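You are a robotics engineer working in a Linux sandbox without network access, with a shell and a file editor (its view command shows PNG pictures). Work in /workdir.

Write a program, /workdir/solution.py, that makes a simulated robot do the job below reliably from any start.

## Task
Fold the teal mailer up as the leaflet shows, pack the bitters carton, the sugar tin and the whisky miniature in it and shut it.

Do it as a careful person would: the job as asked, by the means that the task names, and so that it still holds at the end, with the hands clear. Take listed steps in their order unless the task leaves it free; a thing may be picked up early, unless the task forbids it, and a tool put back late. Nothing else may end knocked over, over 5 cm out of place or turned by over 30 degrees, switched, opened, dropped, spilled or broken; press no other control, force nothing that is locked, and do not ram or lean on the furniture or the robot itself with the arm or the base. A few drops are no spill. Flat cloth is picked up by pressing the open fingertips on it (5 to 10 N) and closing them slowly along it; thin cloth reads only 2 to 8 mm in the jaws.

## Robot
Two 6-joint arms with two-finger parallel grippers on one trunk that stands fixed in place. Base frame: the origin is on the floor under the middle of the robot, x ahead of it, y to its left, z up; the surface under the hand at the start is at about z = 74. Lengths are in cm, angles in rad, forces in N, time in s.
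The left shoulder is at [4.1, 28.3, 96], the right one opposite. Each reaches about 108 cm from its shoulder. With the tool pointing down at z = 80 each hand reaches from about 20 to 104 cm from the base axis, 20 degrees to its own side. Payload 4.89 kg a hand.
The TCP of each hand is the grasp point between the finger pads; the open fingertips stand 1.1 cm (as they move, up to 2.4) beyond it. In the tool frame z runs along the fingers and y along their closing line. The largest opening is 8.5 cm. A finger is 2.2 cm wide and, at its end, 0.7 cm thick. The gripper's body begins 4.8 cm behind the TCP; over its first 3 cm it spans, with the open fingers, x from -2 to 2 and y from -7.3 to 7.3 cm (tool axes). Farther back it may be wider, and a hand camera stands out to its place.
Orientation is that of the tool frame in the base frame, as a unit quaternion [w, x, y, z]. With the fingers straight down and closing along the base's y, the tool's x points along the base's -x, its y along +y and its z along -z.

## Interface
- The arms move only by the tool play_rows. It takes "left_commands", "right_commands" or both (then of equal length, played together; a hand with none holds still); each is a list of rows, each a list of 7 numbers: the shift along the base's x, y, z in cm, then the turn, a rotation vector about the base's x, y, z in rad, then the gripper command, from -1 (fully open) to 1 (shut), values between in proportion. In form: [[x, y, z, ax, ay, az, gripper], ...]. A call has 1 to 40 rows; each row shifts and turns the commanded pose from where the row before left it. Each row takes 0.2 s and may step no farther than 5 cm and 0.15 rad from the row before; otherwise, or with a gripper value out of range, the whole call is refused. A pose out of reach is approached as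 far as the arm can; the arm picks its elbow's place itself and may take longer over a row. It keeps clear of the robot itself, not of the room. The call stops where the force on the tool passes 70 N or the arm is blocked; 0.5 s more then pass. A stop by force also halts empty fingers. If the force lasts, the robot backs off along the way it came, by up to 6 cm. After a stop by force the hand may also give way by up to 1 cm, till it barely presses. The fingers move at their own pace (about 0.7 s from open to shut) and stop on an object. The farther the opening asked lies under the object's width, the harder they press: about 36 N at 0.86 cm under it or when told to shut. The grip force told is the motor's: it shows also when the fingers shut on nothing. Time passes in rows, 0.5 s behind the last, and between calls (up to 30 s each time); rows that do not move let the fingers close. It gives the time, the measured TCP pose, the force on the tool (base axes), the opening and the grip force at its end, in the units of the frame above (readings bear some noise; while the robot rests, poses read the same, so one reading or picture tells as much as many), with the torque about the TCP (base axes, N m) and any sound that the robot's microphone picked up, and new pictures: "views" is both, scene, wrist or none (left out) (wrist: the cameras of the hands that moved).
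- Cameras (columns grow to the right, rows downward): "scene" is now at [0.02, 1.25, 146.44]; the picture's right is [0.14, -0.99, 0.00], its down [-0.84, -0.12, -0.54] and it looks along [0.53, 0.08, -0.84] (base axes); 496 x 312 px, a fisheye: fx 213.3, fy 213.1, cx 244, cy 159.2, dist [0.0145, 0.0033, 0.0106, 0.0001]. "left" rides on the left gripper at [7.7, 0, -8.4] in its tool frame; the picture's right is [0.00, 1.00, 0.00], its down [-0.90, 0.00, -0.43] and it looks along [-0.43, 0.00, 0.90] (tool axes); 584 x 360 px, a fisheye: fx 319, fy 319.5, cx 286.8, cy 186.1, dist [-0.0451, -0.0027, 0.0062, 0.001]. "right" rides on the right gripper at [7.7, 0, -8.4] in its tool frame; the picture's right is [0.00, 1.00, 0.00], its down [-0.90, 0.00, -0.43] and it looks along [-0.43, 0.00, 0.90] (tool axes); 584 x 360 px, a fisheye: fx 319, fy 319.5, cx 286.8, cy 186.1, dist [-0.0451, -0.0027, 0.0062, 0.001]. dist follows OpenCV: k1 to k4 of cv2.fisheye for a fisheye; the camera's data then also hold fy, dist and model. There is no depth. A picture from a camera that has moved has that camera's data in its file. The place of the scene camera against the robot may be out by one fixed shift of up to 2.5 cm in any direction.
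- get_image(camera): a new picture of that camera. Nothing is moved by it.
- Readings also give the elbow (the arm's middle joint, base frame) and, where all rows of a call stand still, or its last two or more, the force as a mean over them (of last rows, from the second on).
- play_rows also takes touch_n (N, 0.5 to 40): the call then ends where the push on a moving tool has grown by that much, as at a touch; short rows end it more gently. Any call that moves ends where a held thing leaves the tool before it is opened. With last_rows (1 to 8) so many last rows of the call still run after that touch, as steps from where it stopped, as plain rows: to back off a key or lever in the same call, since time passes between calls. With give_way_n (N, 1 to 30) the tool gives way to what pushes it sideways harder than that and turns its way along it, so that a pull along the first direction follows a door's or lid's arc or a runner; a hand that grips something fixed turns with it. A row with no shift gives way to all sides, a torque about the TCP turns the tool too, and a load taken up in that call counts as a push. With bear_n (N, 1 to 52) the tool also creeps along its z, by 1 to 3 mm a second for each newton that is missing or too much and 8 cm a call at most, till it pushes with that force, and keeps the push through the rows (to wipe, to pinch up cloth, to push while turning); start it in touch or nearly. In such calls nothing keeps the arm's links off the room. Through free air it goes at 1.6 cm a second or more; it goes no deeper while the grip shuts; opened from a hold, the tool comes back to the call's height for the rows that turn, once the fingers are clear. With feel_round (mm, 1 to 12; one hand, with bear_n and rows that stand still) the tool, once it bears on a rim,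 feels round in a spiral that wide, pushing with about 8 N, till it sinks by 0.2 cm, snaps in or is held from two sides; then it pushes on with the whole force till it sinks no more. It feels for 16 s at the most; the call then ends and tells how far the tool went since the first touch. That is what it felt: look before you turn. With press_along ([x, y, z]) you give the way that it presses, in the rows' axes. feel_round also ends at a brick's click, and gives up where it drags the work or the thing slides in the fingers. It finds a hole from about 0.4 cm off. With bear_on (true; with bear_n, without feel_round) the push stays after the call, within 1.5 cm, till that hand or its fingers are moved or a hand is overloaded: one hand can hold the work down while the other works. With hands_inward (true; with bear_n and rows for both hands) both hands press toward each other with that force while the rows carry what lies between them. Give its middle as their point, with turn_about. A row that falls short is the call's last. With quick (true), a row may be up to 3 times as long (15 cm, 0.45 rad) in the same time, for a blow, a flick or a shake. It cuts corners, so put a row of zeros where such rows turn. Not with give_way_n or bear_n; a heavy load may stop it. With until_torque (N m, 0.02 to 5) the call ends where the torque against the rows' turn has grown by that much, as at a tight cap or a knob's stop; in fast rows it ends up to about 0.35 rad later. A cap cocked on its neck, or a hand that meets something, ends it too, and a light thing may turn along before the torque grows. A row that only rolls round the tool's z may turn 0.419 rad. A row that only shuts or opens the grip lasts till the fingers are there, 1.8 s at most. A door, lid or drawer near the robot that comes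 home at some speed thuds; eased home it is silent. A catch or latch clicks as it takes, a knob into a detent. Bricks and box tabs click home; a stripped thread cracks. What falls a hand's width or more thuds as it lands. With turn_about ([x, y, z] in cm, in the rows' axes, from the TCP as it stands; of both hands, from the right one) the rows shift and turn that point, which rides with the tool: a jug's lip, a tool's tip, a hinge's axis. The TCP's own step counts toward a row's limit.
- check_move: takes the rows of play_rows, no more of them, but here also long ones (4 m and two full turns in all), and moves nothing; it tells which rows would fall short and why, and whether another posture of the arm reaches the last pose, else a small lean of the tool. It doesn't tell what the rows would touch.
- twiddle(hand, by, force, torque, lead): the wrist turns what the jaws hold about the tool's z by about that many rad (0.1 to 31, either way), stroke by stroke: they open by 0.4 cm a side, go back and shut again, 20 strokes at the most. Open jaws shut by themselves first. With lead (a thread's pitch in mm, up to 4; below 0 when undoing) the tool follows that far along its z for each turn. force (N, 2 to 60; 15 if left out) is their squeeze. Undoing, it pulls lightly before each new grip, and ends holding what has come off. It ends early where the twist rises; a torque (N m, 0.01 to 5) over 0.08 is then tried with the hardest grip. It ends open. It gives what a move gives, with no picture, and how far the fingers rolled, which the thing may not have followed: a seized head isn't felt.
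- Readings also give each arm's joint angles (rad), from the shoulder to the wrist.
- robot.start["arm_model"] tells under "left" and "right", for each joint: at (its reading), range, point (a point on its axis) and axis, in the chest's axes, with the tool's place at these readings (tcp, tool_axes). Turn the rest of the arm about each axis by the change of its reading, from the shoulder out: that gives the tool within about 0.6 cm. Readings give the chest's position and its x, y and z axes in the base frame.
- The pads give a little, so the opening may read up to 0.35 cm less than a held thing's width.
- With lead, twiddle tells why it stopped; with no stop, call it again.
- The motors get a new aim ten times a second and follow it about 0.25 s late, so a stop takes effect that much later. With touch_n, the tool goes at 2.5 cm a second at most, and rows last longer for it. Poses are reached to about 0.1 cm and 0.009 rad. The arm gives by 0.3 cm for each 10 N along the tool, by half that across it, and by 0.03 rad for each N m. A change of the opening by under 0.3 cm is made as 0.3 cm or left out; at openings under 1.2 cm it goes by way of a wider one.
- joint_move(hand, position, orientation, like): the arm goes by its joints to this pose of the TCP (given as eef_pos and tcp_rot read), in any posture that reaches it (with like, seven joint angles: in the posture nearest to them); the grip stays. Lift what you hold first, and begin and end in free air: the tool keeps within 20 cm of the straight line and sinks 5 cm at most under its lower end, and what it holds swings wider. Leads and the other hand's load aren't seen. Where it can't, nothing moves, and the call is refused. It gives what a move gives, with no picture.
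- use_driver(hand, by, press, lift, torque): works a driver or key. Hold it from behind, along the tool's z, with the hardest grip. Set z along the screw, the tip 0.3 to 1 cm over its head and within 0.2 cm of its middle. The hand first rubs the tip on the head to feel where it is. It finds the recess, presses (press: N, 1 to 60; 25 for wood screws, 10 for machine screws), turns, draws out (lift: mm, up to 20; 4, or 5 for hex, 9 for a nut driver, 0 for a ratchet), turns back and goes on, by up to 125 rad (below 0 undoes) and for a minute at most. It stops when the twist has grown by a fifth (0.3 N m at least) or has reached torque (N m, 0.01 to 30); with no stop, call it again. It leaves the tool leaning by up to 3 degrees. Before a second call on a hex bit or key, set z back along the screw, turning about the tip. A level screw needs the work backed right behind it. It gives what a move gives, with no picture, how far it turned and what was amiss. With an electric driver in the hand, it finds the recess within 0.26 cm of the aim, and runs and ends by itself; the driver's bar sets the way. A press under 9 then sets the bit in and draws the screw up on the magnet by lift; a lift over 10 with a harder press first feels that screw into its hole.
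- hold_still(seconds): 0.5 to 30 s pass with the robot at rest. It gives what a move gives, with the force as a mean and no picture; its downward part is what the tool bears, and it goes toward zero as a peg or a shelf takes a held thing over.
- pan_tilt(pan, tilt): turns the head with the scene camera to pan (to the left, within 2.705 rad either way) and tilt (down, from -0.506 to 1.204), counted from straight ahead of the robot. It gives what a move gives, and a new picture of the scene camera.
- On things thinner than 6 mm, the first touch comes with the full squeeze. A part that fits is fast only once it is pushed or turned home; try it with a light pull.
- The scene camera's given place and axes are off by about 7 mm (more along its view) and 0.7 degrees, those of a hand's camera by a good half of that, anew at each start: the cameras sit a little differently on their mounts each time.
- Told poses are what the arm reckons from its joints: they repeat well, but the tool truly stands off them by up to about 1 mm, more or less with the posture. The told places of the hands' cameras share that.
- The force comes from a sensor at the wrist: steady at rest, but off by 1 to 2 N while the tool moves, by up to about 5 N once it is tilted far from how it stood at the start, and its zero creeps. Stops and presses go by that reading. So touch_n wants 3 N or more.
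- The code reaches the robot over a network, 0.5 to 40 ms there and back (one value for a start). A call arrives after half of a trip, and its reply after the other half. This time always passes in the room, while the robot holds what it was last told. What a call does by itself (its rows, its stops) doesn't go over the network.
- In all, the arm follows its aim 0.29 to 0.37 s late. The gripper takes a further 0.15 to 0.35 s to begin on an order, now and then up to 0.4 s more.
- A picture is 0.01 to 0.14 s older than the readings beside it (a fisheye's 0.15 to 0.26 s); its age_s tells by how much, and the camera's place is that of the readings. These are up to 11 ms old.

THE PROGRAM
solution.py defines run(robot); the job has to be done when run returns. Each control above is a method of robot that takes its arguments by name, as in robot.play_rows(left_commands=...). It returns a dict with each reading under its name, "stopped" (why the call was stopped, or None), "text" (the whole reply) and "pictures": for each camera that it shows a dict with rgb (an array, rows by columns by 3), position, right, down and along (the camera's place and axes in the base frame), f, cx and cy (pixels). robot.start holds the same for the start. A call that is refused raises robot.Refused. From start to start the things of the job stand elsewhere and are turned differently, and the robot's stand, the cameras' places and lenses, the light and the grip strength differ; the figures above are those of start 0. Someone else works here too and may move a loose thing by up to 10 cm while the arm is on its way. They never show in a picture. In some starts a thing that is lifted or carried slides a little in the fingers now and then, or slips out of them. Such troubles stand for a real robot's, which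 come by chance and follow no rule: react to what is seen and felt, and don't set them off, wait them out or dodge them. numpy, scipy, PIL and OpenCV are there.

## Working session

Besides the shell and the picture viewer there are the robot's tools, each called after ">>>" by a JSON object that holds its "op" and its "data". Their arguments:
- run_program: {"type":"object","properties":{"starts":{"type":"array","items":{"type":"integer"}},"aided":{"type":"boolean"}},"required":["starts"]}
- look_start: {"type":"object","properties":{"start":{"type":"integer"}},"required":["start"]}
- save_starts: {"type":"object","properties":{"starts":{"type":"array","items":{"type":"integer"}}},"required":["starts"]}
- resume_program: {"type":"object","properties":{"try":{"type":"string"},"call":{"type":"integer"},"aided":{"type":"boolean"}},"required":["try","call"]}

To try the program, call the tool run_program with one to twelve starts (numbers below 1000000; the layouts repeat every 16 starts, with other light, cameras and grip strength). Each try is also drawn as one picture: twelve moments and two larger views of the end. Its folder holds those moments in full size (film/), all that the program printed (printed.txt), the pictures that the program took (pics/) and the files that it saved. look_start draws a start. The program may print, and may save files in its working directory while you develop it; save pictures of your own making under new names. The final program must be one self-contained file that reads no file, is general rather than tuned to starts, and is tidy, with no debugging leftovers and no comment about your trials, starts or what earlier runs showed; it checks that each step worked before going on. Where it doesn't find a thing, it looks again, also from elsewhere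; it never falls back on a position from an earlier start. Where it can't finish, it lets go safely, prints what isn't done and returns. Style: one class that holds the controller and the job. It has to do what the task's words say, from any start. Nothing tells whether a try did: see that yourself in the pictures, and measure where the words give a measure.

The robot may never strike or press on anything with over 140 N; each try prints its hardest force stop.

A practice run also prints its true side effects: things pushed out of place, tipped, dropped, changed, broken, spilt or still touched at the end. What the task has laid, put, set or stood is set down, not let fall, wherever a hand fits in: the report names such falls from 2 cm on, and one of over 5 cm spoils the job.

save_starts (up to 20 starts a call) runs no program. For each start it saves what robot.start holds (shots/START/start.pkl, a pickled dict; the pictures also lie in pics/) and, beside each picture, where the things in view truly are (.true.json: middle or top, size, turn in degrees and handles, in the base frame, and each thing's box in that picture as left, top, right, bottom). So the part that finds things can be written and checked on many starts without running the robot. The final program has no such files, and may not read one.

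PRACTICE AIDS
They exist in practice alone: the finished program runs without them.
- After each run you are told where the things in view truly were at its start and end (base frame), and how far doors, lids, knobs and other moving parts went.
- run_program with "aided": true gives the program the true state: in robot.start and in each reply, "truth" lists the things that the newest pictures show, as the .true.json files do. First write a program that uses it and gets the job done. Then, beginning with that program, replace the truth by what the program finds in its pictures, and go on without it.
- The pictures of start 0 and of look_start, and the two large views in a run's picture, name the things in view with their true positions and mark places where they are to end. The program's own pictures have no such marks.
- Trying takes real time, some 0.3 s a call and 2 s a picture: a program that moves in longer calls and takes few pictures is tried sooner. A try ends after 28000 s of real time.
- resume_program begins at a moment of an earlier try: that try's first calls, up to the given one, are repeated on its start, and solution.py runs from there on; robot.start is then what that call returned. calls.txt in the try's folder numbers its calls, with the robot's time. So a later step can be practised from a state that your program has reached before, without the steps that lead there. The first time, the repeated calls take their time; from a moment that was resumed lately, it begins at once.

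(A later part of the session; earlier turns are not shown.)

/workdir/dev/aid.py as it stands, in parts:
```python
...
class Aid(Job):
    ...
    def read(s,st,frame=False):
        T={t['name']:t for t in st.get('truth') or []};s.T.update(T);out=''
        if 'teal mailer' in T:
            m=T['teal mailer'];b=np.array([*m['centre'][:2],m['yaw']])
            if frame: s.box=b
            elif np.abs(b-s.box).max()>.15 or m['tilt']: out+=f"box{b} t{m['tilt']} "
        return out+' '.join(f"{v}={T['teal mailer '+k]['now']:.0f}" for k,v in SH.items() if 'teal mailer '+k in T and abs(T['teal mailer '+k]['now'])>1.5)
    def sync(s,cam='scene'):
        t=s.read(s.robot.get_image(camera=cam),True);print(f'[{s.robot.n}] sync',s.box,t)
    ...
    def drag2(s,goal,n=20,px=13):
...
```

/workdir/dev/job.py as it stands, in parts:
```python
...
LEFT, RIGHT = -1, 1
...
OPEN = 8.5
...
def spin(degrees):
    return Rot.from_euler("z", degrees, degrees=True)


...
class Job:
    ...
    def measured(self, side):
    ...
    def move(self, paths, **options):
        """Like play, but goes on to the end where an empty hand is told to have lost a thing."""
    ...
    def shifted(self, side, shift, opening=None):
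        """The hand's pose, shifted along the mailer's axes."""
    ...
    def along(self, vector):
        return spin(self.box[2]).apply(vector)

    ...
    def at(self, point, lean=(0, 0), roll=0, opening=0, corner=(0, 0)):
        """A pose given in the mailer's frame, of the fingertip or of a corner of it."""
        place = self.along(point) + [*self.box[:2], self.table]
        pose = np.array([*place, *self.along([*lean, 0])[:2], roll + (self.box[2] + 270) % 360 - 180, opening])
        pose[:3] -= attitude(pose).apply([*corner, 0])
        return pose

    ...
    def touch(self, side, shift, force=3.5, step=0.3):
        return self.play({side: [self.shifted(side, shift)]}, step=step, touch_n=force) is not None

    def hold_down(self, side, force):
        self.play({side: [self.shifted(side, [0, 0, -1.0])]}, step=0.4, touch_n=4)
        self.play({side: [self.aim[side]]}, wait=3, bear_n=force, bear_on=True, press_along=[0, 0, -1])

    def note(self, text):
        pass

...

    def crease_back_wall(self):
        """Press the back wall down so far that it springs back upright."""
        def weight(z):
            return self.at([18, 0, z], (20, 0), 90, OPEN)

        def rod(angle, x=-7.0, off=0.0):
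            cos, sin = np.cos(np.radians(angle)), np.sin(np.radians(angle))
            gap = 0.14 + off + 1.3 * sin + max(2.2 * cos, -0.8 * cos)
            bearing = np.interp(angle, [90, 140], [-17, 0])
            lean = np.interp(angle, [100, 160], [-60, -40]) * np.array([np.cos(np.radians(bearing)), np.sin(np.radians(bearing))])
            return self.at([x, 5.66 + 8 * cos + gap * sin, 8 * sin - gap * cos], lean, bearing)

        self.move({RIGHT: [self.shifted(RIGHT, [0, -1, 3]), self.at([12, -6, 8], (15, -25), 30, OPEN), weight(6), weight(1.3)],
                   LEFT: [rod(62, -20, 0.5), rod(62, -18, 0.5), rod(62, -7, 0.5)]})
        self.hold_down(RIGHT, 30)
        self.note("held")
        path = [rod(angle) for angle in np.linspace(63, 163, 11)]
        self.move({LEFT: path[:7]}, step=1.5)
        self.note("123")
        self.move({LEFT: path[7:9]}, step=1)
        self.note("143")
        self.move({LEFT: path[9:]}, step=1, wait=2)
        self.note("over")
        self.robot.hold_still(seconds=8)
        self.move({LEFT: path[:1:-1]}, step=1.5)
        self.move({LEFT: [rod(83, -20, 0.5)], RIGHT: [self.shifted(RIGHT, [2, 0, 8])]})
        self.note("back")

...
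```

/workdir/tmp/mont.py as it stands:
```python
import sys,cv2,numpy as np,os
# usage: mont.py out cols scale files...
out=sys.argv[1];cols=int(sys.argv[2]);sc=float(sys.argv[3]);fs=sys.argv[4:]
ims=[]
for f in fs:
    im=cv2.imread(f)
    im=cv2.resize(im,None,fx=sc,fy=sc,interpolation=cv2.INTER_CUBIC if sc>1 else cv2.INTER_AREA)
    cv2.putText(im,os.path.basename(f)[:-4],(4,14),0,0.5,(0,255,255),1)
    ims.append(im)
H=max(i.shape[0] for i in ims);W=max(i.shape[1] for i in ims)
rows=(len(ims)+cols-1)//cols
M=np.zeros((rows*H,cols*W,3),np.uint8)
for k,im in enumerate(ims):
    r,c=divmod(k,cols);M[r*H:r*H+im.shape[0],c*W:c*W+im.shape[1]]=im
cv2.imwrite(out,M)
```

```bash
cd /workdir
python3 - <<'E'
s=open('dev/job.py').read()
s=s[:s.index("    def crease_back_wall")]+'''    def behind_back_wall(self, side, angle, radius, x=7.0):
        """The pose in which a fingertip, reaching in from one side, backs the back wall at this angle."""
        cos, sin = np.cos(np.radians(angle)), np.sin(np.radians(angle))
        gap = 0.14 + 1.3 * sin + max(2.2 * cos, -0.8 * cos)
        bearing = np.radians(np.interp(angle, [90, 140], [17, 0]))
        lean = np.interp(angle, [130, 160], [60, 48]) * np.array([side * np.cos(bearing), np.sin(bearing)])
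        point = [side * x, 5.66 + radius * cos + gap * sin, radius * sin - gap * cos]
        return self.at(point, lean, side * np.degrees(bearing))

    def crease_back_wall(self):
        """Press the back wall down so far that it springs back upright."""
        def weight(z):
            return self.at([18, 0, z], (20, 0), 90, OPEN)

        self.move({RIGHT: [self.shifted(RIGHT, [0, -1, 3]), self.at([12, -6, 8], (15, -25), 30, OPEN), weight(6), weight(1.3)],
                   LEFT: [self.behind_back_wall(LEFT, 58, 5.5, x) for x in (20, 18, 7)]})
        self.hold_down(RIGHT, 30)
        path = [self.behind_back_wall(LEFT, angle, np.interp(angle, [100, 140], [5.5, 4.6])) for angle in np.linspace(63, 173, 12)]
        self.move({LEFT: path[:9]}, step=1.2)
        self.note("143")
        self.move({LEFT: path[9:]}, step=0.4, wait=2)
        self.note("over")
        self.robot.hold_still(seconds=8)
        self.note("crept")
        self.move({LEFT: path[:1:-1]}, step=1.2)
        self.move({LEFT: [self.behind_back_wall(LEFT, 75, 6, 20)], RIGHT: [self.shifted(RIGHT, [2, 0, 8])]})
        self.note("back")

    def raise_front_wall(self):
        """Catch the overhanging front wall from below and fold it well past upright."""
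        lean = 28

        def pusher(angle, off=0.0):
            a, t = np.radians([angle, lean])
            out = np.array([0, -np.cos(a), np.sin(a)])
            inward = np.array([0, np.sin(t), -np.cos(t)]) if angle < 90 - lean else -out
            point = np.array([-5, -5.66 - off, 0]) + 6.42 * out + 1.5 * inward
            return self.at(point, (0, -lean), 0, 0, (-1.1, 0))

        def presser(z):
            return self.at([3.5, 2.0, z], (0, -8), 0, OPEN)

        self.move({RIGHT: [self.at([13, -1, 10], (0, -8), 0, OPEN), presser(5), presser(1.2)],
                   LEFT: [self.at([-16, -12, 12], (-10, -10)), self.at([-8, -15, 6], (0, -lean)), pusher(-3, 2)]})
        self.hold_down(RIGHT, 25)
        path = [pusher(angle) for angle in np.linspace(-3, 147, 20)]
        self.move({LEFT: path}, step=0.7, wait=2)
        self.note("over")
        self.robot.hold_still(seconds=8)
        self.move({LEFT: path[:7:-1]}, step=2)
        self.move({LEFT: [self.shifted(LEFT, [-3, -2, 6]), self.standby(LEFT)], RIGHT: [presser(10)]})
        self.note("back")

    def standby(self, side):
        return self.at([side * 24, -6, 18], (side * 15, 0))

    def pinch(self, side, z=2.8, opening=0.0, tilt=0.0):
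        """The pose in which a hand holds the front wall, with the mailer rocked up on that hand's edge."""
        x, z = Rot.from_euler("y", tilt, degrees=True).apply([3 - 9.33, 0, z])[[0, 2]]
        return self.at([side * (9.33 + x), -5.66, z], (side * (12 + tilt), 0), 90 * side, opening)

    def take_front_wall(self, side):
        self.move({side: [self.pinch(side, 12, 4.5), self.pinch(side, 8, 4.5)]})
        self.move({side: [self.pinch(side, opening=opening) for opening in (4.5, 3.5, 2.5, 1.7, 1.2, 0)]}, step=2, wait=5)
        self.note("pinched")

    def leave_front_wall(self, side):
        self.move({side: [self.pinch(side), self.pinch(side, opening=3)]}, wait=4)
        self.move({side: [self.pinch(side, 14, 3), self.standby(side)]})

    def swing_in(self, side, hinge, facing, leans, radius, start, peak):
        """Poses that lead a fingertip round an upright hinge, so that it folds the flap on it far inward."""
        path = []
        for angle in np.linspace(start, peak, 14):
            a = np.radians(angle)
            out = np.array([side * np.cos(a), facing * np.sin(a), 0])
            behind = np.array([side * np.sin(a), -facing * np.cos(a), 0])
            gap = 0.14 + 0.9 * abs(behind[0]) + 1.1 * abs(behind[1])
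            lean = [np.interp(angle, [0, 45, 95, 150], leans[axis]) for axis in (0, 1)]
            path.append(self.at(hinge + radius * out + gap * behind, (side * lean[0], lean[1])))
        return path

    def fold_ears(self, side):
        """Fold both ears of one side so far in that they spring back square."""
        for facing, forward in ((-1, [0, -15, -15, -15]), (1, [-5, -5, 0, 0])):
            hinge = np.array([side * 8.98, -facing * 5.75, 3.0])
            path = self.swing_in(side, hinge, facing, ([40, 40, 30, 20], forward), 3.9, -28, 152)
            start = path[0].copy()
            start[:3] += self.along([side * 5, 0, 2])
            self.move({side: [self.at([side * 20, 0, 8], (side * 35, 0)), start, path[0]]})
            self.move({side: path}, step=1.2)
            self.note("ear over")
            self.robot.hold_still(seconds=6)
            self.move({side: path[:5:-1]}, step=2)
        self.move({side: [self.shifted(side, [6, 0, 5])]})
        self.note("ears")

    def seat_back_wall(self, side):
        """Push the back wall upright from behind: its ears must lie low for the side wall to go over them."""
        path = [self.behind_back_wall(side, angle, 6.5, x) for angle, x in ((65, 20), (65, 7), (80, 7), (97, 7))]
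        self.move({side: path[:2]})
        self.move({side: path[2:]}, step=0.8, wait=3)
        self.note("seat")
        self.move({side: path[1::-1]})
        self.note("seated")

    def under_side_flap(self, side, angle, opening=0.0):
        """The pose in which the back of a finger bears the side flap's end at this angle."""
        a = np.radians(angle)
        lean = np.clip(80 - angle, 0, 55)
        end = np.array([9.33 + 13.3 * np.cos(a) + 0.14 * np.sin(a), 0.14 + 13.3 * np.sin(a) - 0.14 * np.cos(a)])
        x, z = end + spin(-lean).apply([1.4, -2.0, 0])[:2]
        return self.at([side * x, 0, z], (side * lean, 0), 0, opening, (0, side * opening / 2))

    def raise_side_flap(self, side):
        """Rock the mailer with the holding hand to get a finger under the side flap, then lift that upright."""
        under = self.under_side_flap(side, 22)
        outside = under.copy()
        outside[:3] += self.along([side * 6, 0, 1])
        self.move({side: [self.at([side * 28, 0, 12], (side * 45, 0)), outside], -side: [self.pinch(-side, tilt=tilt) for tilt in (6, 13)]})
        self.note("rocked")
        self.move({side: [under]}, step=2)
        self.move({-side: [self.pinch(-side, tilt=6), self.pinch(-side), self.pinch(-side, 2.5)]}, step=0.5, turn=3)
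        self.note("borne")
        self.move({side: [self.under_side_flap(side, angle) for angle in np.linspace(30, 88, 7)]}, step=2)
        self.note("raised")

    def roll_side_wall(self, side):
        """Roll the side flap over the ears and squeeze its tabs home."""
        def over(angle):
            a = np.radians(angle)
            hinge = np.array([9.33 - 0.67 * np.sin(a / 2), 6.64 + 0.67 * np.cos(a / 2)])
            radius, lead = (5.3, np.interp(angle, [0, 35], [1.35, 0.8])) if angle < 90 else (4.5, 0)
            x, z = hinge + spin(angle).apply([0.14, radius, 0])[:2] + [lead, 0]
            opening = max(np.interp(angle, [95, 115], [6, 0]), 9.55 - x)
            return self.at([side * x, 0, z], (0, 0), 0, opening, (0, side * opening / 2))

        self.move({side: [self.under_side_flap(side, 88, opening) for opening in (1.5, 3, 4.5, 6)]}, wait=2)
        for angles in ((10, 20, 30, 40, 50, 60, 70, 80, 89), (100, 110), (120, 130), (140, 150), (160, 170), (175, 180)):
            stopped = self.move({side: [over(angle) for angle in angles]}, step=0.5, wait=2, touch_n=15)
            self.note(f"over {angles[-1]}")
            if stopped:
                return
        self.move({side: [self.shifted(side, [0, 0, 0], 0)]}, wait=4)
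        self.note("squeezed")
        self.move({side: [self.shifted(side, [0, 0, 0], 3)]}, wait=4)
        self.note("released")
'''
open('dev/job.py','w').write(s)
E
cat > solution.py <<'E'
import sys; sys.path.insert(0,'/workdir/dev')
from aid import *
def run(robot):
    j=Aid(robot)
    j.aim[LEFT][6]=4; j.aim[RIGHT][2]-=.6
    j.cams=('scene','left'); j.show=(LEFT,)
    j.crease_back_wall()
    j.sync(); j.cams=('scene',)
    j.move({RIGHT:[j.at([15,-1,10],(0,0),0,OPEN)],LEFT:[j.at([-24,2,14],(-30,0),0,OPEN),j.at([-15,-1,10],(0,0),0,OPEN)]})
    j.drag2((50.8,3,-90))
    j.sync()
    j.raise_front_wall()
    j.sync()
    j.show=(LEFT,RIGHT)
    j.take_front_wall(RIGHT)
    j.box[0]+=5
    j.move({RIGHT:[j.pinch(RIGHT),j.pinch(RIGHT,2.5)]},step=1.5)
    j.note('moved')
    j.fold_ears(LEFT)
E
```

```text
(no output)
```

>>> {"op": "resume_program", "data": {"try": "026_start0", "call": 17, "aided": true}}

```text
start 0: the program ran to its end; ended at 144 s after 51 calls; force stops 0; side effects: wj gift front is still touched; picture: runs/027_start0/film.png
truly, at the start (base frame, cm): teal mailer middle [60.6, 5.2, 74.1], turned -81.0 degrees; bitters carton middle [70.7, -33.0, 74.9], turned -9.0 degrees; teal mailer inside top [61.0, 5.3, 74.3], turned -81.0 degrees; sugar tin middle [56.6, -27.0, 74.9], turned -95.0 degrees; whisky miniature middle [75.1, 43.9, 75.0], turned 24.0 degrees; teal mailer left inner wall middle [57.7, 24.7, 74.1], turned to 0.0 degrees (shut 90.0, open 0.0); teal mailer left wall top middle [58.2, 21.2, 74.1], turned to 0.0 degrees (shut 90.0, open 0.0); teal mailer left front ear middle [50.2, 15.3, 74.1], turned to -0.0 degrees (shut 90.0, open 0.0); teal mailer left outer wall middle [58.8, 17.7, 74.1],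 turned to -0.0 degrees (shut 90.0, open 0.0); teal mailer left back ear middle [67.6, 17.9, 74.1], turned to 0.0 degrees (shut 90.0, open 0.0); teal mailer front wall middle [51.9, 3.9, 74.1], turned to 0.0 degrees (shut 90.0, open 0.0); teal mailer right inner wall middle [63.6, -14.3, 74.1], turned to 0.0 degrees (shut 90.0, open 0.0); teal mailer right front ear middle [53.7, -7.5, 74.1], turned to -0.0 degrees (shut 90.0, open 0.0); teal mailer right wall top middle [63.0, -10.8, 74.1], turned to 0.0 degrees (shut 90.0, open 0.0); teal mailer back wall middle [69.4, 6.5, 74.1], turned to -0.0 degrees (shut 90.0, open 0.0); teal mailer right outer wall middle [62.5, -7.2, 74.1], turned to -0.0 degrees (shut 90.0, open 0.0)
truly, at the end (base frame, cm): teal mailer middle [56.0, 2.8, 74.2], turned -90.0 degrees; bitters carton middle [70.7, -33.0, 74.9], turned -9.0 degrees; teal mailer inside top [56.4, 2.8, 74.4], turned -90.0 degrees; sugar tin middle [56.6, -27.0, 74.9], turned -95.0 degrees; teal mailer front wall middle [50.4, 2.8, 77.4], turned to 89.9 degrees (shut 90.0, open 0.0); teal mailer left front ear middle [52.9, 11.8, 77.4], turned to 88.7 degrees (shut 90.0, open 0.0); teal mailer right front ear middle [50.0, -8.7, 77.2], turned to -8.3 degrees (shut 90.0, open 0.0); teal mailer left back ear middle [59.9, 12.1, 77.8], turned to 81.1 degrees (shut 90.0, open 0.0); teal mailer left lid wing middle [62.1, 12.1, 86.4], turned to 60.2 degrees (shut 90.0, open 0.0); teal mailer left outer wall middle [56.1, 15.4, 74.3], turned to -0.6 degrees (shut 90.0, open 0.0); teal mailer right outer wall middle [56.0, -9.8, 74.2], turned to 0.8 degrees (shut 90.0, open 0.0); teal mailer back wall middle [62.4, 2.8, 77.4], turned to 78.0 degrees (shut 90.0, open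 0.0); teal mailer left wall top middle [56.1, 19.0, 74.2], turned to 1.0 degrees (shut 90.0, open 0.0); teal mailer lid middle [64.1, 2.7, 86.0], turned to 0.9 degrees (shut 90.0, open 0.0); teal mailer right wall top middle [56.0, -13.4, 74.2], turned to -0.2 degrees (shut 90.0, open 0.0); teal mailer right back ear middle [62.7, -8.7, 77.1], turned to -10.2 degrees (shut 90.0, open 0.0)
truly, parts that move: teal mailer left inner wall turns from 90 (shut) to 0 (open) degrees: 0 at the start, 0 to 0.9 on the way, 0.9 at the end; teal mailer left wall top turns from 90 (shut) to 0 (open) degrees: 0 at the start, -0.2 to 1.1 on the way, 1 at the end; teal mailer left front ear turns from 90 (shut) to 0 (open) degrees: -0 at the start, -20.6 to 149.6 on the way, 88.7 at the end; teal mailer left outer wall turns from 90 (shut) to 0 (open) degrees: -0 at the start, -0.6 to 2.7 on the way, -0.6 at the end; teal mailer left back ear turns from 90 (shut) to 0 (open) degrees: 0 at the start, -19.7 to 138.3 on the way, 81.1 at the end; teal mailer front wall turns from 90 (shut) to 0 (open) degrees: 0 at the start, -3.5 to 143.9 on the way, 89.9 at the end; teal mailer right inner wall turns from 90 (shut) to 0 (open) degrees: 0 at the start, 0 to 3.1 on the way, 0.2 at the end; teal mailer right front ear turns from 90 (shut) to 0 (open) degrees: -0 at the start, -20.6 to 0.1 on the way, -8.3 at the end
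[6] 143: l[-7.16 2.91 4.11]F[-2.2 -0. 1.3]w0.0 box[ 55. 1.4 -91. ] t0 B=130
[9] over: l[-7.19 1.85 3.24]F[-1.2 11. 39.9]w0.0 box[ 54.8 1.4 -91. ] t1 B=145 LO=2 RO=-4 RI=2 LBe=-15 RBe=-16
[12] crept: l[-7.19 1.85 3.24]F[-1.2 11. 39.9]w0.0 box[ 54.8 1.4 -91. ] t2 B=146 LO=3 RO=-6 RT=2 RI=3 LBe=-20 RBe=-24
[16] back: l[-20.08 9.11 5.24]F[-0.5 -2. -0.5]w0.0 box[ 54.8 1.3 -91. ] t0 LBe=-6 RBe=-10
[17] sync [ 54.8   1.3 -91. ] LBe=-6 RBe=-10
[24] sync [ 50.9   2.9 -90. ] LBe=-6 RBe=-10
[29] over: l[-4.97 -2.7 2.57]F[-2. -8.6 10. ]w0.0 F=143 B=81 LFe=-17 RFe=-17 LBe=-6 RBe=-10
[33] back: l[-23.95 -6.09 17.98]F[ 0.1 -0.7 -0.2]w0.0 F=85 B=81 RFe=-8 LBe=-6 RBe=-10
[34] sync [ 51.    2.9 -90. ] F=85 B=81 RFe=-8 LBe=-6 RBe=-10
[37] pinched: l[-23.94 -6.15 17.97]F[ 0. -0.9 -0.3]w0.0 r[ 3.08 -5.63 2.85]F[0.5 0.6 0.9]w0.3 F=90 B=80 LFe=-8 RFe=-8 RBe=-10
[39] moved: l[-23.94 -11.16 17.98]F[ 0.1 -0.9 -0.2]w0.0 r[ 3.02 -5.65 2.8 ]F[ 1. -2.1 10.7]w0.3 F=90 B=80 LFe=-8 RFe=-8 RBe=-10
[42] ear over: l[-6.23 2.55 2.98]F[-2.4 -2.4 0. ]w0.0 r[ 3.21 -5.63 2.7 ]F[ 4. -0.3 6.5]w0.3 box[ 56.1 2.6 -91. ] t0 F=90 B=80 LFe=-8 RFe=-8 LBe=138 LW=84
[47] ear over: l[-6.23 -2.56 3. ]F[-1.9 -0.5 0.3]w0.0 r[ 3.12 -5.63 2.72]F[ 1.4 -0.4 7. ]w0.3 F=90 B=79 LFe=150 RFe=-8 LBe=81 LW=87
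[51] ears: l[-6.35 -3.48 7.94]F[-1.1 -1.7 -0.6]w0.0 r[ 3.11 -5.64 2.71]F[1.3 0.2 6. ]w0.3 F=90 B=78 LFe=89 RFe=-8 LBe=81 LW=60
```

```bash
cd /workdir
python3 - <<'E'
s=open('dev/job.py').read()
s=s.replace('''        for facing, forward in ((-1, [0, -15, -15, -15]), (1, [-5, -5, 0, 0])):
            hinge = np.array([side * 8.98, -facing * 5.75, 3.0])
            path = self.swing_in(side, hinge, facing, ([40, 40, 30, 20], forward), 3.9, -28, 152)
''','''        for facing, y, forward in ((-1, 6.2, [0, -15, -15, -15]), (1, -5.66, [-5, -5, 0, 0])):
            hinge = np.array([side * 8.98, y, 3.0])
            path = self.swing_in(side, hinge, facing, ([52, 48, 30, 20], forward), 4.1, -24, 152)
''')
s=s.replace("self.move({side: [self.shifted(side, [6, 0, 5])]})","self.move({side: [self.shifted(side, [side * 7, 0, 3])]})")
s=s.replace("self.at([side * 20, 0, 8], (side * 35, 0)), start","self.at([side * 20, 0, 7], (side * 45, 0)), start")
open('dev/job.py','w').write(s)
E
cat > solution.py <<'E'
import sys; sys.path.insert(0,'/workdir/dev')
from aid import *
def run(robot):
    j=Aid(robot); j.box=np.array([56.0,2.9,-90]); j.aim[RIGHT]=j.pinch(RIGHT,2.5); j.aim[LEFT][6]=0
    j.show=(LEFT,)
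    j.fold_ears(LEFT)
    j.seat_back_wall(LEFT)
    j.raise_side_flap(LEFT)
    j.cams=('scene','left')
    j.roll_side_wall(LEFT)
E
```

```text
(no output)
```

>>> {"op": "resume_program", "data": {"try": "027_start0", "call": 56, "aided": true}}

```text
start 0: the program ran to its end; ended at 183 s after 49 calls; force stops 0; side effects: wj gift front is still touched; picture: runs/028_start0/film.png
truly, at the start (base frame, cm): teal mailer middle [60.6, 5.2, 74.1], turned -81.0 degrees; bitters carton middle [70.7, -33.0, 74.9], turned -9.0 degrees; teal mailer inside top [61.0, 5.3, 74.3], turned -81.0 degrees; sugar tin middle [56.6, -27.0, 74.9], turned -95.0 degrees; whisky miniature middle [75.1, 43.9, 75.0], turned 24.0 degrees; teal mailer left inner wall middle [57.7, 24.7, 74.1], turned to 0.0 degrees (shut 90.0, open 0.0); teal mailer left wall top middle [58.2, 21.2, 74.1], turned to 0.0 degrees (shut 90.0, open 0.0); teal mailer left front ear middle [50.2, 15.3, 74.1], turned to -0.0 degrees (shut 90.0, open 0.0); teal mailer left outer wall middle [58.8, 17.7, 74.1], turned to -0.0 degrees (shut 90.0, open 0.0); teal mailer left back ear middle [67.6, 17.9, 74.1], turned to 0.0 degrees (shut 90.0, open 0.0); teal mailer front wall middle [51.9, 3.9, 74.1], turned to 0.0 degrees (shut 90.0, open 0.0); teal mailer right inner wall middle [63.6, -14.3, 74.1], turned to 0.0 degrees (shut 90.0, open 0.0); teal mailer right front ear middle [53.7, -7.5, 74.1], turned to -0.0 degrees (shut 90.0, open 0.0); teal mailer right wall top middle [63.0, -10.8, 74.1], turned to 0.0 degrees (shut 90.0, open 0.0); teal mailer back wall middle [69.4, 6.5, 74.1], turned to -0.0 degrees (shut 90.0, open 0.0); teal mailer right outer wall middle [62.5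, -7.2, 74.1], turned to -0.0 degrees (shut 90.0, open 0.0)
truly, at the end (base frame, cm): teal mailer middle [56.0, 3.0, 74.2], turned -90.0 degrees; bitters carton middle [70.7, -33.0, 74.9], turned -9.0 degrees; teal mailer inside top [56.4, 3.0, 74.3], turned -90.0 degrees; sugar tin middle [56.6, -27.0, 74.9], turned -95.0 degrees; whisky miniature middle [75.1, 43.9, 75.0], turned 24.0 degrees; teal mailer left wall top middle [56.0, 12.0, 80.8], turned to 69.4 degrees (shut 90.0, open 0.0); teal mailer left inner wall middle [56.0, 11.6, 77.7], turned to 109.2 degrees (shut 90.0, open 0.0); teal mailer left outer wall middle [56.0, 12.3, 77.4], turned to 89.9 degrees (shut 90.0, open 0.0); teal mailer left front ear middle [52.8, 12.0, 77.3], turned to 89.5 degrees (shut 90.0, open 0.0); teal mailer front wall middle [50.3, 3.0, 77.4], turned to 90.0 degrees (shut 90.0, open 0.0); teal mailer right front ear middle [49.9, -8.5, 77.3], turned to -8.8 degrees (shut 90.0, open 0.0); teal mailer back wall middle [61.9, 3.0, 77.4], turned to 84.5 degrees (shut 90.0, open 0.0); teal mailer right outer wall middle [56.0, -9.6, 74.2], turned to 0.5 degrees (shut 90.0, open 0.0); teal mailer lid middle [62.7, 3.0, 86.1], turned to 0.5 degrees (shut 90.0, open 0.0); teal mailer right back ear middle [62.3, -8.5, 77.2], turned to -9.4 degrees (shut 90.0, open 0.0); teal mailer right wall top middle [55.9, -13.2, 74.2], turned to 1.2 degrees (shut 90.0, open 0.0)
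truly, parts that move: teal mailer left inner wall turns from 90 (shut) to 0 (open) degrees: 0 at the start, 0 to 109.2 on the way, 109.2 at the end; teal mailer left wall top turns from 90 (shut) to 0 (open) degrees: 0 at the start, -0.2 to 92.7 on the way, 69.4 at the end; teal mailer left front ear turns from 90 (shut) to 0 (open) degrees: -0 at the start, -20.6 to 148.9 on the way, 89.5 at the end; teal mailer left outer wall turns from 90 (shut) to 0 (open) degrees: -0 at the start, -0 to 90.3 on the way, 89.9 at the end; teal mailer left back ear turns from 90 (shut) to 0 (open) degrees: 0 at the start, -19.7 to 144.8 on the way, 89.5 at the end; teal mailer front wall turns from 90 (shut) to 0 (open) degrees: 0 at the start, 0 to 143.9 on the way, 90 at the end; teal mailer right inner wall turns from 90 (shut) to 0 (open) degrees: 0 at the start, 0 to 3.1 on the way, 0.2 at the end; teal mailer right front ear turns from 90 (shut) to 0 (open) degrees: -0 at the start, -20.6 to 0.1 on the way, -8.8 at the end
[3] ear over: l[-6.1 2.84 2.97]F[-1.8 -1.7 -0.3]w0.0 box[ 56. 2.8 -91. ] t0 F=90 B=80 LFe=-8 RFe=-8 LBe=145
[8] ear over: l[-6.14 -2.37 3. ]F[-1.3 -0.4 -0.1]w0.0 F=90 B=76 LFe=149 RFe=-8 LBe=84
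[12] ears: l[-19.46 -3.03 5.97]F[-0.3 -2.2 -0.3]w0.0 F=90 B=75 LFe=87 RFe=-8 LBe=84 RBe=-10
[15] seat: l[-7.08 6.41 6.65]F[ 0.3 -1.8 -0.4]w0.0 box[ 55.9 3. -90. ] t1 F=90 B=92 LFe=87 RFe=-8 LBe=84 RBe=-10
[17] seated: l[-20.08 10.42 4.94]F[-0.3 -3.1 -0.4]w0.0 F=90 B=85 LFe=87 RFe=-8 RBe=-10
[19] rocked: l[-26.97 0.02 3.67]F[-0.8 -3. -0.5]w0.0 box[ 56.1 2.6 -90. ] t12 F=90 B=84 RO=8 RT=3 LFe=87 RFe=-9 LBe=84 RBe=-9
[22] borne: l[-20.99 -0.02 2.61]F[-1.2 -2.7 -0.7]w0.0 F=90 B=84 LO=14 LT=8 LI=7 LFe=87 RFe=-9 LBe=84 RBe=-9
[24] raised: l[-11.41 0.01 11.4 ]F[-0.1 -0.8 0.2]w0.0 F=90 B=83 LO=82 LT=6 LI=5 LFe=89 RFe=-9 LBe=88
[28] over 89: l[-7.48 0.01 7.41]F[ 0.1 -0. 1.6]w6.0 F=90 B=82 LO=90 LT=70 LI=14 LFe=90 RFe=-9 LBe=90
[31] over 110: l[-7.16 0.03 5.72]F[ 0.1 -0.4 2.8]w5.2 F=90 B=83 LO=90 LT=82 LI=22 LFe=90 RFe=-9 LBe=90
[34] over 130: l[-7.44 -0.05 4.19]F[ 0.7 -0.2 2.2]w4.4 F=90 B=84 LO=90 LT=88 LI=36 LFe=90 RFe=-9 LBe=90
[37] over 150: l[-8.02 0.03 3.08]F[ 1.5 -0.4 2. ]w3.2 F=90 B=84 LO=90 LT=92 LI=55 LFe=90 RFe=-9 LBe=90
[40] over 170: l[-8.58 0.01 2.69]F[ 3.9 -3.2 10.4]w2.1 F=90 B=85 LO=89 LT=93 LI=70 LFe=90 RFe=-9 LBe=89
[43] over 180: l[-8.81 0.04 2.72]F[10.5 -2.3 13.3]w1.8 box[ 56. 3.1 -90. ] t0 F=90 B=85 LO=89 LT=83 LI=84 LFe=90 RFe=-9 LBe=89
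[46] squeezed: l[-8.84 0.05 2.72]F[ 8.7 -2.3 14.1]w1.8 box[ 56. 3.1 -90. ] t0 F=90 B=85 LO=89 LT=82 LI=86 LFe=90 RFe=-9 LBe=89
[49] released: l[-9.01 0.05 2.86]F[ 0.4 -0.3 0.2]w3.0 F=90 B=84 LO=90 LT=69 LI=109 LFe=90 RFe=-9 LBe=90
```

```bash
cd /workdir; P=runs/028_start0/pics; ls $P/*left.png | tail -4 | tr '\n' ' '; python3 tmp/mont.py tmp/m.png 2 1.3 $(ls $P/*left.png | tail -2); tail -12 runs/028_start0/calls.txt | tr '\n' ';'
```

```text
runs/028_start0/pics/120_left.png runs/028_start0/pics/123_left.png runs/028_start0/pics/126_left.png runs/028_start0/pics/129_left.png 94 175.6 s play_rows;95 175.6 s get_image;96 175.6 s get_image;97 177.1 s play_rows;98 177.2 s get_image;99 177.2 s get_image;100 178.9 s play_rows;101 178.9 s get_image;102 178.9 s get_image;103 182.4 s play_rows;104 182.4 s get_image;105 182.5 s get_image;
```

View /workdir/tmp/m.png

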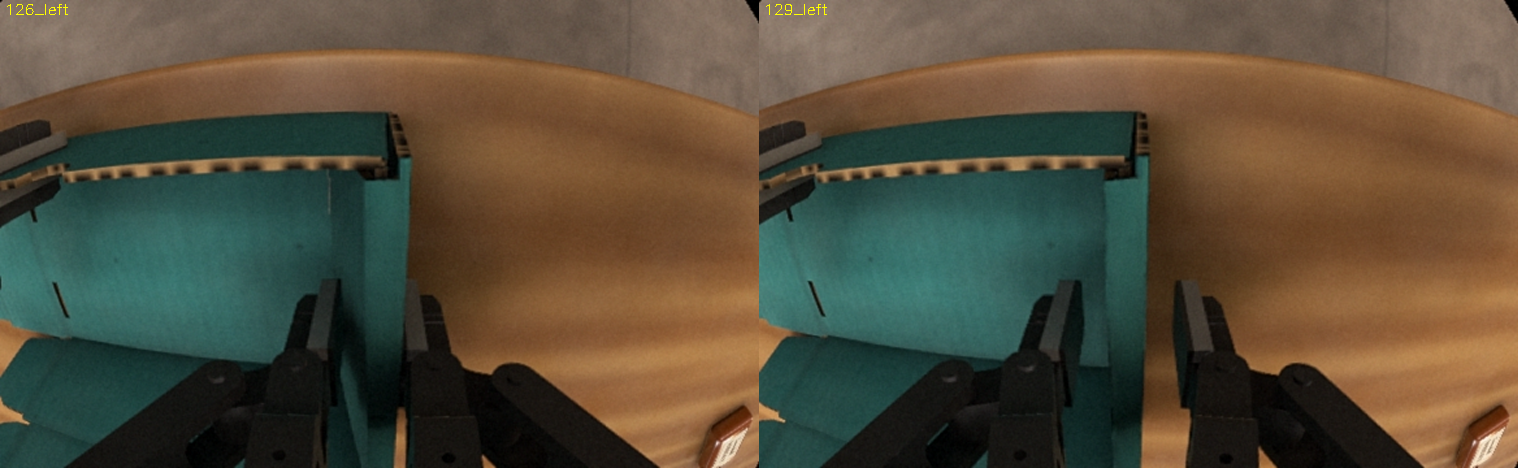

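```bash
cd /workdir; cat > solution.py <<'E'
import sys; sys.path.insert(0,'/workdir/dev')
from aid import *
def run(robot):
    j=Aid(robot); j.box=np.array([56.0,2.9,-90]); j.aim[RIGHT]=j.pinch(RIGHT,2.5)
    j.show=(LEFT,)
    def tx(): print('  TXT',[l for l in j.state['text'].split('\n') if not l.startswith(('left_','right_','chest','head'))])
    j.move({LEFT:[j.shifted(LEFT,[0,0,.4],1.8)]},wait=2);tx();j.note('relieved')
    j.state=j.robot.play_rows(left_commands=[[0,0,0,0,0,0,1]]);tx();j.note('shut')
    j.state=j.robot.hold_still(seconds=2);tx();j.note('held')
    print(list(j.state))
    j.aim[LEFT]=j.measured(LEFT)
    j.move({LEFT:[j.shifted(LEFT,[0,0,0],3)]},wait=4);tx();j.note('open')
    j.move({LEFT:[j.shifted(LEFT,[0,0,6]),j.at([-9,0,9],(0,0),0,0)]},wait=4);j.note('up')
    j.touch(LEFT,[0,0,-3],6);tx();j.note('touch')
    j.move({LEFT:[j.shifted(LEFT,[0,0,-.5])]},step=.2,wait=5);tx();j.note('pressed')
    j.move({LEFT:[j.shifted(LEFT,[0,0,3])]});tx();j.note('off')
E
```

```text
(no output)
```

>>> {"op": "resume_program", "data": {"try": "028_start0", "call": 99, "aided": true}}

```text
start 0: the program ran to its end; ended at 193 s after 16 calls; force stops 0; side effects: wj gift front is still touched; picture: runs/029_start0/film.png
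truly, at the start (base frame, cm): teal mailer middle [60.6, 5.2, 74.1], turned -81.0 degrees; bitters carton middle [70.7, -33.0, 74.9], turned -9.0 degrees; teal mailer inside top [61.0, 5.3, 74.3], turned -81.0 degrees; sugar tin middle [56.6, -27.0, 74.9], turned -95.0 degrees; whisky miniature middle [75.1, 43.9, 75.0], turned 24.0 degrees; teal mailer left inner wall middle [57.7, 24.7, 74.1], turned to 0.0 degrees (shut 90.0, open 0.0); teal mailer left wall top middle [58.2, 21.2, 74.1], turned to 0.0 degrees (shut 90.0, open 0.0); teal mailer left front ear middle [50.2, 15.3, 74.1], turned to -0.0 degrees (shut 90.0, open 0.0); teal mailer left outer wall middle [58.8, 17.7, 74.1], turned to -0.0 degrees (shut 90.0, open 0.0); teal mailer left back ear middle [67.6, 17.9, 74.1], turned to 0.0 degrees (shut 90.0, open 0.0); teal mailer front wall middle [51.9, 3.9, 74.1], turned to 0.0 degrees (shut 90.0, open 0.0); teal mailer right inner wall middle [63.6, -14.3, 74.1], turned to 0.0 degrees (shut 90.0, open 0.0); teal mailer right front ear middle [53.7, -7.5, 74.1], turned to -0.0 degrees (shut 90.0, open 0.0); teal mailer right wall top middle [63.0, -10.8, 74.1], turned to 0.0 degrees (shut 90.0, open 0.0); teal mailer back wall middle [69.4, 6.5, 74.1], turned to -0.0 degrees (shut 90.0, open 0.0); teal mailer right outer wall middle [62.5, -7.2, 74.1], turned to -0.0 degrees (shut 90.0, open 0.0)
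truly, at the end (base frame, cm): teal mailer middle [55.9, 3.0, 74.2], turned -90.0 degrees; bitters carton middle [70.7, -33.0, 74.9], turned -9.0 degrees; teal mailer inside top [56.3, 3.0, 74.3], turned -90.0 degrees; sugar tin middle [56.6, -27.0, 74.9], turned -95.0 degrees; whisky miniature middle [75.1, 43.9, 75.0], turned 24.0 degrees; teal mailer front wall middle [50.3, 3.0, 77.4], turned to 90.0 degrees (shut 90.0, open 0.0); teal mailer left wall top middle [56.0, 12.0, 80.8], turned to 69.5 degrees (shut 90.0, open 0.0); teal mailer right front ear middle [49.9, -8.5, 77.3], turned to -8.8 degrees (shut 90.0, open 0.0); teal mailer left inner wall middle [56.0, 11.6, 77.7], turned to 109.0 degrees (shut 90.0, open 0.0); teal mailer left outer wall middle [56.0, 12.3, 77.4], turned to 89.9 degrees (shut 90.0, open 0.0); teal mailer left front ear middle [52.8, 12.0, 77.3], turned to 89.5 degrees (shut 90.0, open 0.0); teal mailer lid middle [62.7, 3.0, 86.1], turned to 0.5 degrees (shut 90.0, open 0.0); teal mailer right outer wall middle [55.9, -9.6, 74.2], turned to 0.5 degrees (shut 90.0, open 0.0); teal mailer back wall middle [61.9, 3.0, 77.4], turned to 84.4 degrees (shut 90.0, open 0.0); teal mailer tuck flap middle [63.5, 3.0, 94.4], turned to 0.6 degrees (shut 90.0, open 0.0); teal mailer right back ear middle [62.3, -8.5, 77.2], turned to -9.4 degrees (shut 90.0, open 0.0)
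truly, parts that move: teal mailer left inner wall turns from 90 (shut) to 0 (open) degrees: 0 at the start, 0 to 110.9 on the way, 109 at the end; teal mailer left wall top turns from 90 (shut) to 0 (open) degrees: 0 at the start, -0.1 to 92.7 on the way, 69.5 at the end; teal mailer left front ear turns from 90 (shut) to 0 (open) degrees: -0 at the start, -8.4 to 148.9 on the way, 89.5 at the end; teal mailer left outer wall turns from 90 (shut) to 0 (open) degrees: -0 at the start, -0 to 90.3 on the way, 89.9 at the end; teal mailer left back ear turns from 90 (shut) to 0 (open) degrees: 0 at the start, -5.6 to 144.8 on the way, 89.4 at the end; teal mailer front wall turns from 90 (shut) to 0 (open) degrees: 0 at the start, 0 to 90.5 on the way, 90 at the end; teal mailer right inner wall turns from 90 (shut) to 0 (open) degrees: 0 at the start, 0 to 0.2 on the way, 0.2 at the end; teal mailer right front ear turns from 90 (shut) to 0 (open) degrees: -0 at the start, -9.3 to -0 on the way, -8.8 at the end
  TXT ['time_s: 179.1', "left joints allow a turn about the tool's z of: [3.316, -2.618]"]
[2] relieved: l[-8.93 -0.09 2.54]F[ 5.5 -1.5 0.9]w1.9 box[ 55.9 3.2 -89. ] t0 F=90 B=85 LO=89 LT=84 LI=83 LFe=89 RFe=-9 RBe=-9
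  TXT ['time_s: 180.4', "left joints allow a turn about the tool's z of: [3.316, -2.618]"]
[4] shut: l[-9.16 -0.02 2.68]F[ 4.5 -1.5 2.5]w0.9 F=90 B=84 LO=90 LT=69 LI=111 LFe=90 RFe=-9 RBe=-9
  TXT ['time_s: 183.0']
[6] held: l[-9.16 -0.02 2.68]F[ 1.5 -0.8 4. ]w0.9 F=90 B=84 LO=90 LT=69 LI=111 LFe=90 RFe=-9 RBe=-9
['stopped', 'text', 'time_s', 'left_eef_pos', 'left_tcp_rot', 'left_contact_force', 'left_mean force', 'left_torque', 'left_grip_width', 'left_finger_force', 'left_joint angles', 'left_elbow', 'right_eef_pos', 'right_tcp_rot', 'right_contact_force', 'right_mean force', 'right_torque', 'right_grip_width', 'right_finger_force', 'right_joint angles', 'right_elbow', 'chest position', 'chest axes', 'head pan, tilt', 'truth', 'pictures']
  TXT ['time_s: 185.3', "left joints allow a turn about the tool's z of: [3.316, -2.618]"]
[8] open: l[-9.19 0.02 2.61]F[ 0.5 -0.4 0.5]w3.0 F=90 B=84 LO=90 LT=69 LI=109 LFe=90 RFe=-9 RBe=-9
[10] up: l[-8.98 0.08 8.83]F[ 0.1 -0.7 0. ]w0.0 F=90 B=84 LO=90 LT=69 LI=109 LFe=90 RFe=-9 RBe=-9
  TXT ['time_s: 189.8', "left joints allow a turn about the tool's z of: [3.316, -2.618]", "stopped in row 9 (left hand): the force on the tool changed by as much as was asked; the commanded pose now lies on the row's line, as far along as the tool got"]
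[12] touch: l[-9. -0.02 6.93]F[-0.2 -0.1 1.3]w0.0 F=90 B=84 LO=90 LT=70 LI=109 LFe=90 RFe=-9 RBe=-9
  TXT ['time_s: 192.1', "left joints allow a turn about the tool's z of: [3.316, -2.618]"]
[14] pressed: l[-8.98 -0.02 6.88]F[-1.1 -2.6 12. ]w0.0 F=90 B=84 LO=90 LT=70 LI=109 LFe=90 RFe=-9 RBe=-9
  TXT ['time_s: 193.0', "left joints allow a turn about the tool's z of: [3.316, -2.618]"]
[16] off: l[-9. 0. 9.45]F[ 0.3 -0.4 -0.3]w0.0 F=90 B=84 LO=90 LT=70 LI=109 LFe=90 RFe=-9
```

```bash
cd /workdir
cat > solution.py <<'E'
import sys; sys.path.insert(0,'/workdir/dev')
from aid import *
def run(robot):
    j=Aid(robot); j.box=np.array([56.0,3.0,-90]); j.aim[RIGHT]=j.measured(RIGHT); j.aim[RIGHT][6]=0
    j.show=(LEFT,); side=LEFT
    def tx():
        t=[l[:70] for l in j.state['text'].split('\n') if not l.startswith(('left','right_','chest','head','time'))]
        if t: print('  TXT',t)
    P=lambda x,z:j.at([side*x,0,z],(-side*6,0),0,3,(0,side*1.5))
    j.move({LEFT:[P(7.9,2.6),P(7.9,.9)]},step=1)
    for x in (8.3,8.5,8.7,8.9,9.1,9.3):
        j.move({LEFT:[P(x,.9)]},step=.1,wait=2);tx();j.note(f'x {x}')
    j.move({LEFT:[P(9.3,.6)]},step=.1,wait=2);tx();j.note('down')
    j.move({LEFT:[P(7.9,.8)]},step=.3,wait=2);tx();j.note('off')
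E
```

```text
(no output)
```

>>> {"op": "resume_program", "data": {"try": "028_start0", "call": 105, "aided": true}}

```text
start 0: the program ran to its end; ended at 198 s after 17 calls; force stops 0; side effects: wj gift front is still touched; picture: runs/030_start0/film.png
truly, at the start (base frame, cm): teal mailer middle [60.6, 5.2, 74.1], turned -81.0 degrees; bitters carton middle [70.7, -33.0, 74.9], turned -9.0 degrees; teal mailer inside top [61.0, 5.3, 74.3], turned -81.0 degrees; sugar tin middle [56.6, -27.0, 74.9], turned -95.0 degrees; whisky miniature middle [75.1, 43.9, 75.0], turned 24.0 degrees; teal mailer left inner wall middle [57.7, 24.7, 74.1], turned to 0.0 degrees (shut 90.0, open 0.0); teal mailer left wall top middle [58.2, 21.2, 74.1], turned to 0.0 degrees (shut 90.0, open 0.0); teal mailer left front ear middle [50.2, 15.3, 74.1], turned to -0.0 degrees (shut 90.0, open 0.0); teal mailer left outer wall middle [58.8, 17.7, 74.1], turned to -0.0 degrees (shut 90.0, open 0.0); teal mailer left back ear middle [67.6, 17.9, 74.1], turned to 0.0 degrees (shut 90.0, open 0.0); teal mailer front wall middle [51.9, 3.9, 74.1], turned to 0.0 degrees (shut 90.0, open 0.0); teal mailer right inner wall middle [63.6, -14.3, 74.1], turned to 0.0 degrees (shut 90.0, open 0.0); teal mailer right front ear middle [53.7, -7.5, 74.1], turned to -0.0 degrees (shut 90.0, open 0.0); teal mailer right wall top middle [63.0, -10.8, 74.1], turned to 0.0 degrees (shut 90.0, open 0.0); teal mailer back wall middle [69.4, 6.5, 74.1], turned to -0.0 degrees (shut 90.0, open 0.0); teal mailer right outer wall middle [62.5, -7.2, 74.1], turned to -0.0 degrees (shut 90.0, open 0.0)
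truly, at the end (base frame, cm): teal mailer middle [56.0, 3.0, 74.2], turned -90.0 degrees; bitters carton middle [70.7, -33.0, 74.9], turned -9.0 degrees; teal mailer inside top [56.4, 3.0, 74.3], turned -90.0 degrees; sugar tin middle [56.6, -27.0, 74.9], turned -95.0 degrees; whisky miniature middle [75.1, 43.9, 75.0], turned 24.0 degrees; teal mailer left outer wall middle [56.0, 12.3, 77.4], turned to 89.7 degrees (shut 90.0, open 0.0); teal mailer left inner wall middle [56.0, 11.6, 77.6], turned to 103.2 degrees (shut 90.0, open 0.0); teal mailer left front ear middle [52.9, 12.0, 77.3], turned to 89.5 degrees (shut 90.0, open 0.0); teal mailer left wall top middle [56.0, 12.0, 80.7], turned to 76.0 degrees (shut 90.0, open 0.0); teal mailer front wall middle [50.3, 3.0, 77.4], turned to 89.9 degrees (shut 90.0, open 0.0); teal mailer right front ear middle [49.9, -8.5, 77.3], turned to -8.8 degrees (shut 90.0, open 0.0); teal mailer back wall middle [62.0, 3.0, 77.4], turned to 84.4 degrees (shut 90.0, open 0.0); teal mailer right outer wall middle [56.0, -9.6, 74.2], turned to 0.5 degrees (shut 90.0, open 0.0); teal mailer lid middle [62.8, 3.0, 86.1], turned to 0.5 degrees (shut 90.0, open 0.0); teal mailer right back ear middle [62.3, -8.5, 77.2], turned to -9.4 degrees (shut 90.0, open 0.0); teal mailer right wall top middle [56.0, -13.2, 74.2], turned to 1.1 degrees (shut 90.0, open 0.0)
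truly, parts that move: teal mailer left inner wall turns from 90 (shut) to 0 (open) degrees: 0 at the start, 0 to 109.4 on the way, 103.2 at the end; teal mailer left wall top turns from 90 (shut) to 0 (open) degrees: 0 at the start, 0 to 83.4 on the way, 76 at the end; teal mailer left front ear turns from 90 (shut) to 0 (open) degrees: -0 at the start, -0 to 89.5 on the way, 89.5 at the end; teal mailer left outer wall turns from 90 (shut) to 0 (open) degrees: -0 at the start, -0 to 90 on the way, 89.7 at the end; teal mailer left back ear turns from 90 (shut) to 0 (open) degrees: 0 at the start, 0 to 0 on the way, 0 at the end; teal mailer front wall turns from 90 (shut) to 0 (open) degrees: 0 at the start, 0 to 90 on the way, 89.9 at the end; teal mailer right inner wall turns from 90 (shut) to 0 (open) degrees: 0 at the start, 0 to 0 on the way, 0 at the end; teal mailer right front ear turns from 90 (shut) to 0 (open) degrees: -0 at the start, -8.8 to -0 on the way, -8.8 at the end
[3] x 8.3: l[-9.84 -0.03 0.96]F[ 0.6 -0.1 -0.2]w3.0 F=90 B=84 LO=90 LT=69 LI=109 LFe=90 RFe=-9 RBe=-9
[5] x 8.5: l[-9.99 -0.07 1.02]F[ 2.3 -0.1 0.1]w3.0 F=90 B=84 LO=90 LT=69 LI=109 LFe=90 RFe=-9 RBe=-9
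[7] x 8.7: l[-10.12 -0.03 1.02]F[ 5. -1.1 -0.5]w3.1 F=90 B=84 LO=90 LT=69 LI=109 LFe=90 RFe=-9 RBe=-9
[9] x 8.9: l[-10.27 -0.03 1.03]F[ 5.9 -1.5 -0.1]w3.1 F=90 B=84 LO=90 LT=71 LI=109 LFe=90 RFe=-9 RBe=-9
[11] x 9.1: l[-10.36 -0.07 1.08]F[ 7.7 -1.9 -0.4]w3.1 box[ 56. 3.2 -89. ] t0 F=90 B=84 LO=90 LT=71 LI=109 LFe=90 RFe=-9 RBe=-9
[13] x 9.3: l[-10.49 -0.12 1.09]F[10.2 -1.8 -0.2]w3.1 box[ 56. 3.3 -89. ] t0 F=90 B=84 LO=90 LT=71 LI=109 LFe=90 RFe=-9 RBe=-9
[15] down: l[-10.5 -0.13 0.97]F[ 9.3 -2.6 3.9]w3.1 box[ 56. 3.3 -89. ] t0 F=90 B=84 LO=90 LT=75 LI=106 LFe=90 RFe=-9 RBe=-9
[17] off: l[-9.4 -0.05 0.93]F[ 0.4 -0.2 0. ]w3.0 F=90 B=84 LO=90 LT=76 LI=103 LFe=90 RFe=-9 RBe=-9
```

```bash
cd /workdir; cat > solution.py <<'E'
import sys; sys.path.insert(0,'/workdir/dev')
from aid import *
def run(robot):
    j=Aid(robot); j.box=np.array([56.0,3.0,-90]); j.aim[RIGHT]=j.measured(RIGHT); j.aim[RIGHT][6]=0
    j.show=(LEFT,); side=LEFT
    def tx():
        t=[l[:70] for l in j.state['text'].split('\n') if not l.startswith(('left','right_','chest','head','time'))]
        if t: print('  TXT',t)
    P=lambda x,z:j.at([side*x,0,z],(-side*6,0),0,3,(0,side*1.5))
    j.move({LEFT:[P(7.9,1.8),P(9.2,1.8)]},step=.4,wait=1);j.note('out')
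    for z in (1.4,1.0,.6):
        j.move({LEFT:[P(9.2,z)]},step=.1,wait=2);tx();j.note(f'z {z}')
    j.move({LEFT:[P(7.9,.6)]},step=.3,wait=2);tx();j.note('off')
    j.move({LEFT:[P(7.9,9),j.at([-9,0,9],(0,0),0,0)]},wait=4)
    j.move({LEFT:[j.at([-9,0,7.1],(0,0),0,0)]},step=1)
    for z in (6.5,6.1,5.6):
        j.move({LEFT:[j.at([-9,0,z],(0,0),0,0)]},step=.2,wait=4);tx();j.note('pressed')
    j.move({LEFT:[j.shifted(LEFT,[0,0,3])]});tx();j.note('off')
    j.move({LEFT:[j.at([-6,2,12],(0,0),0,OPEN),j.at([-8,2.5,9],(0,0),90,OPEN)]}); j.robot.get_image(camera='left')
E
```

```text
(no output)
```

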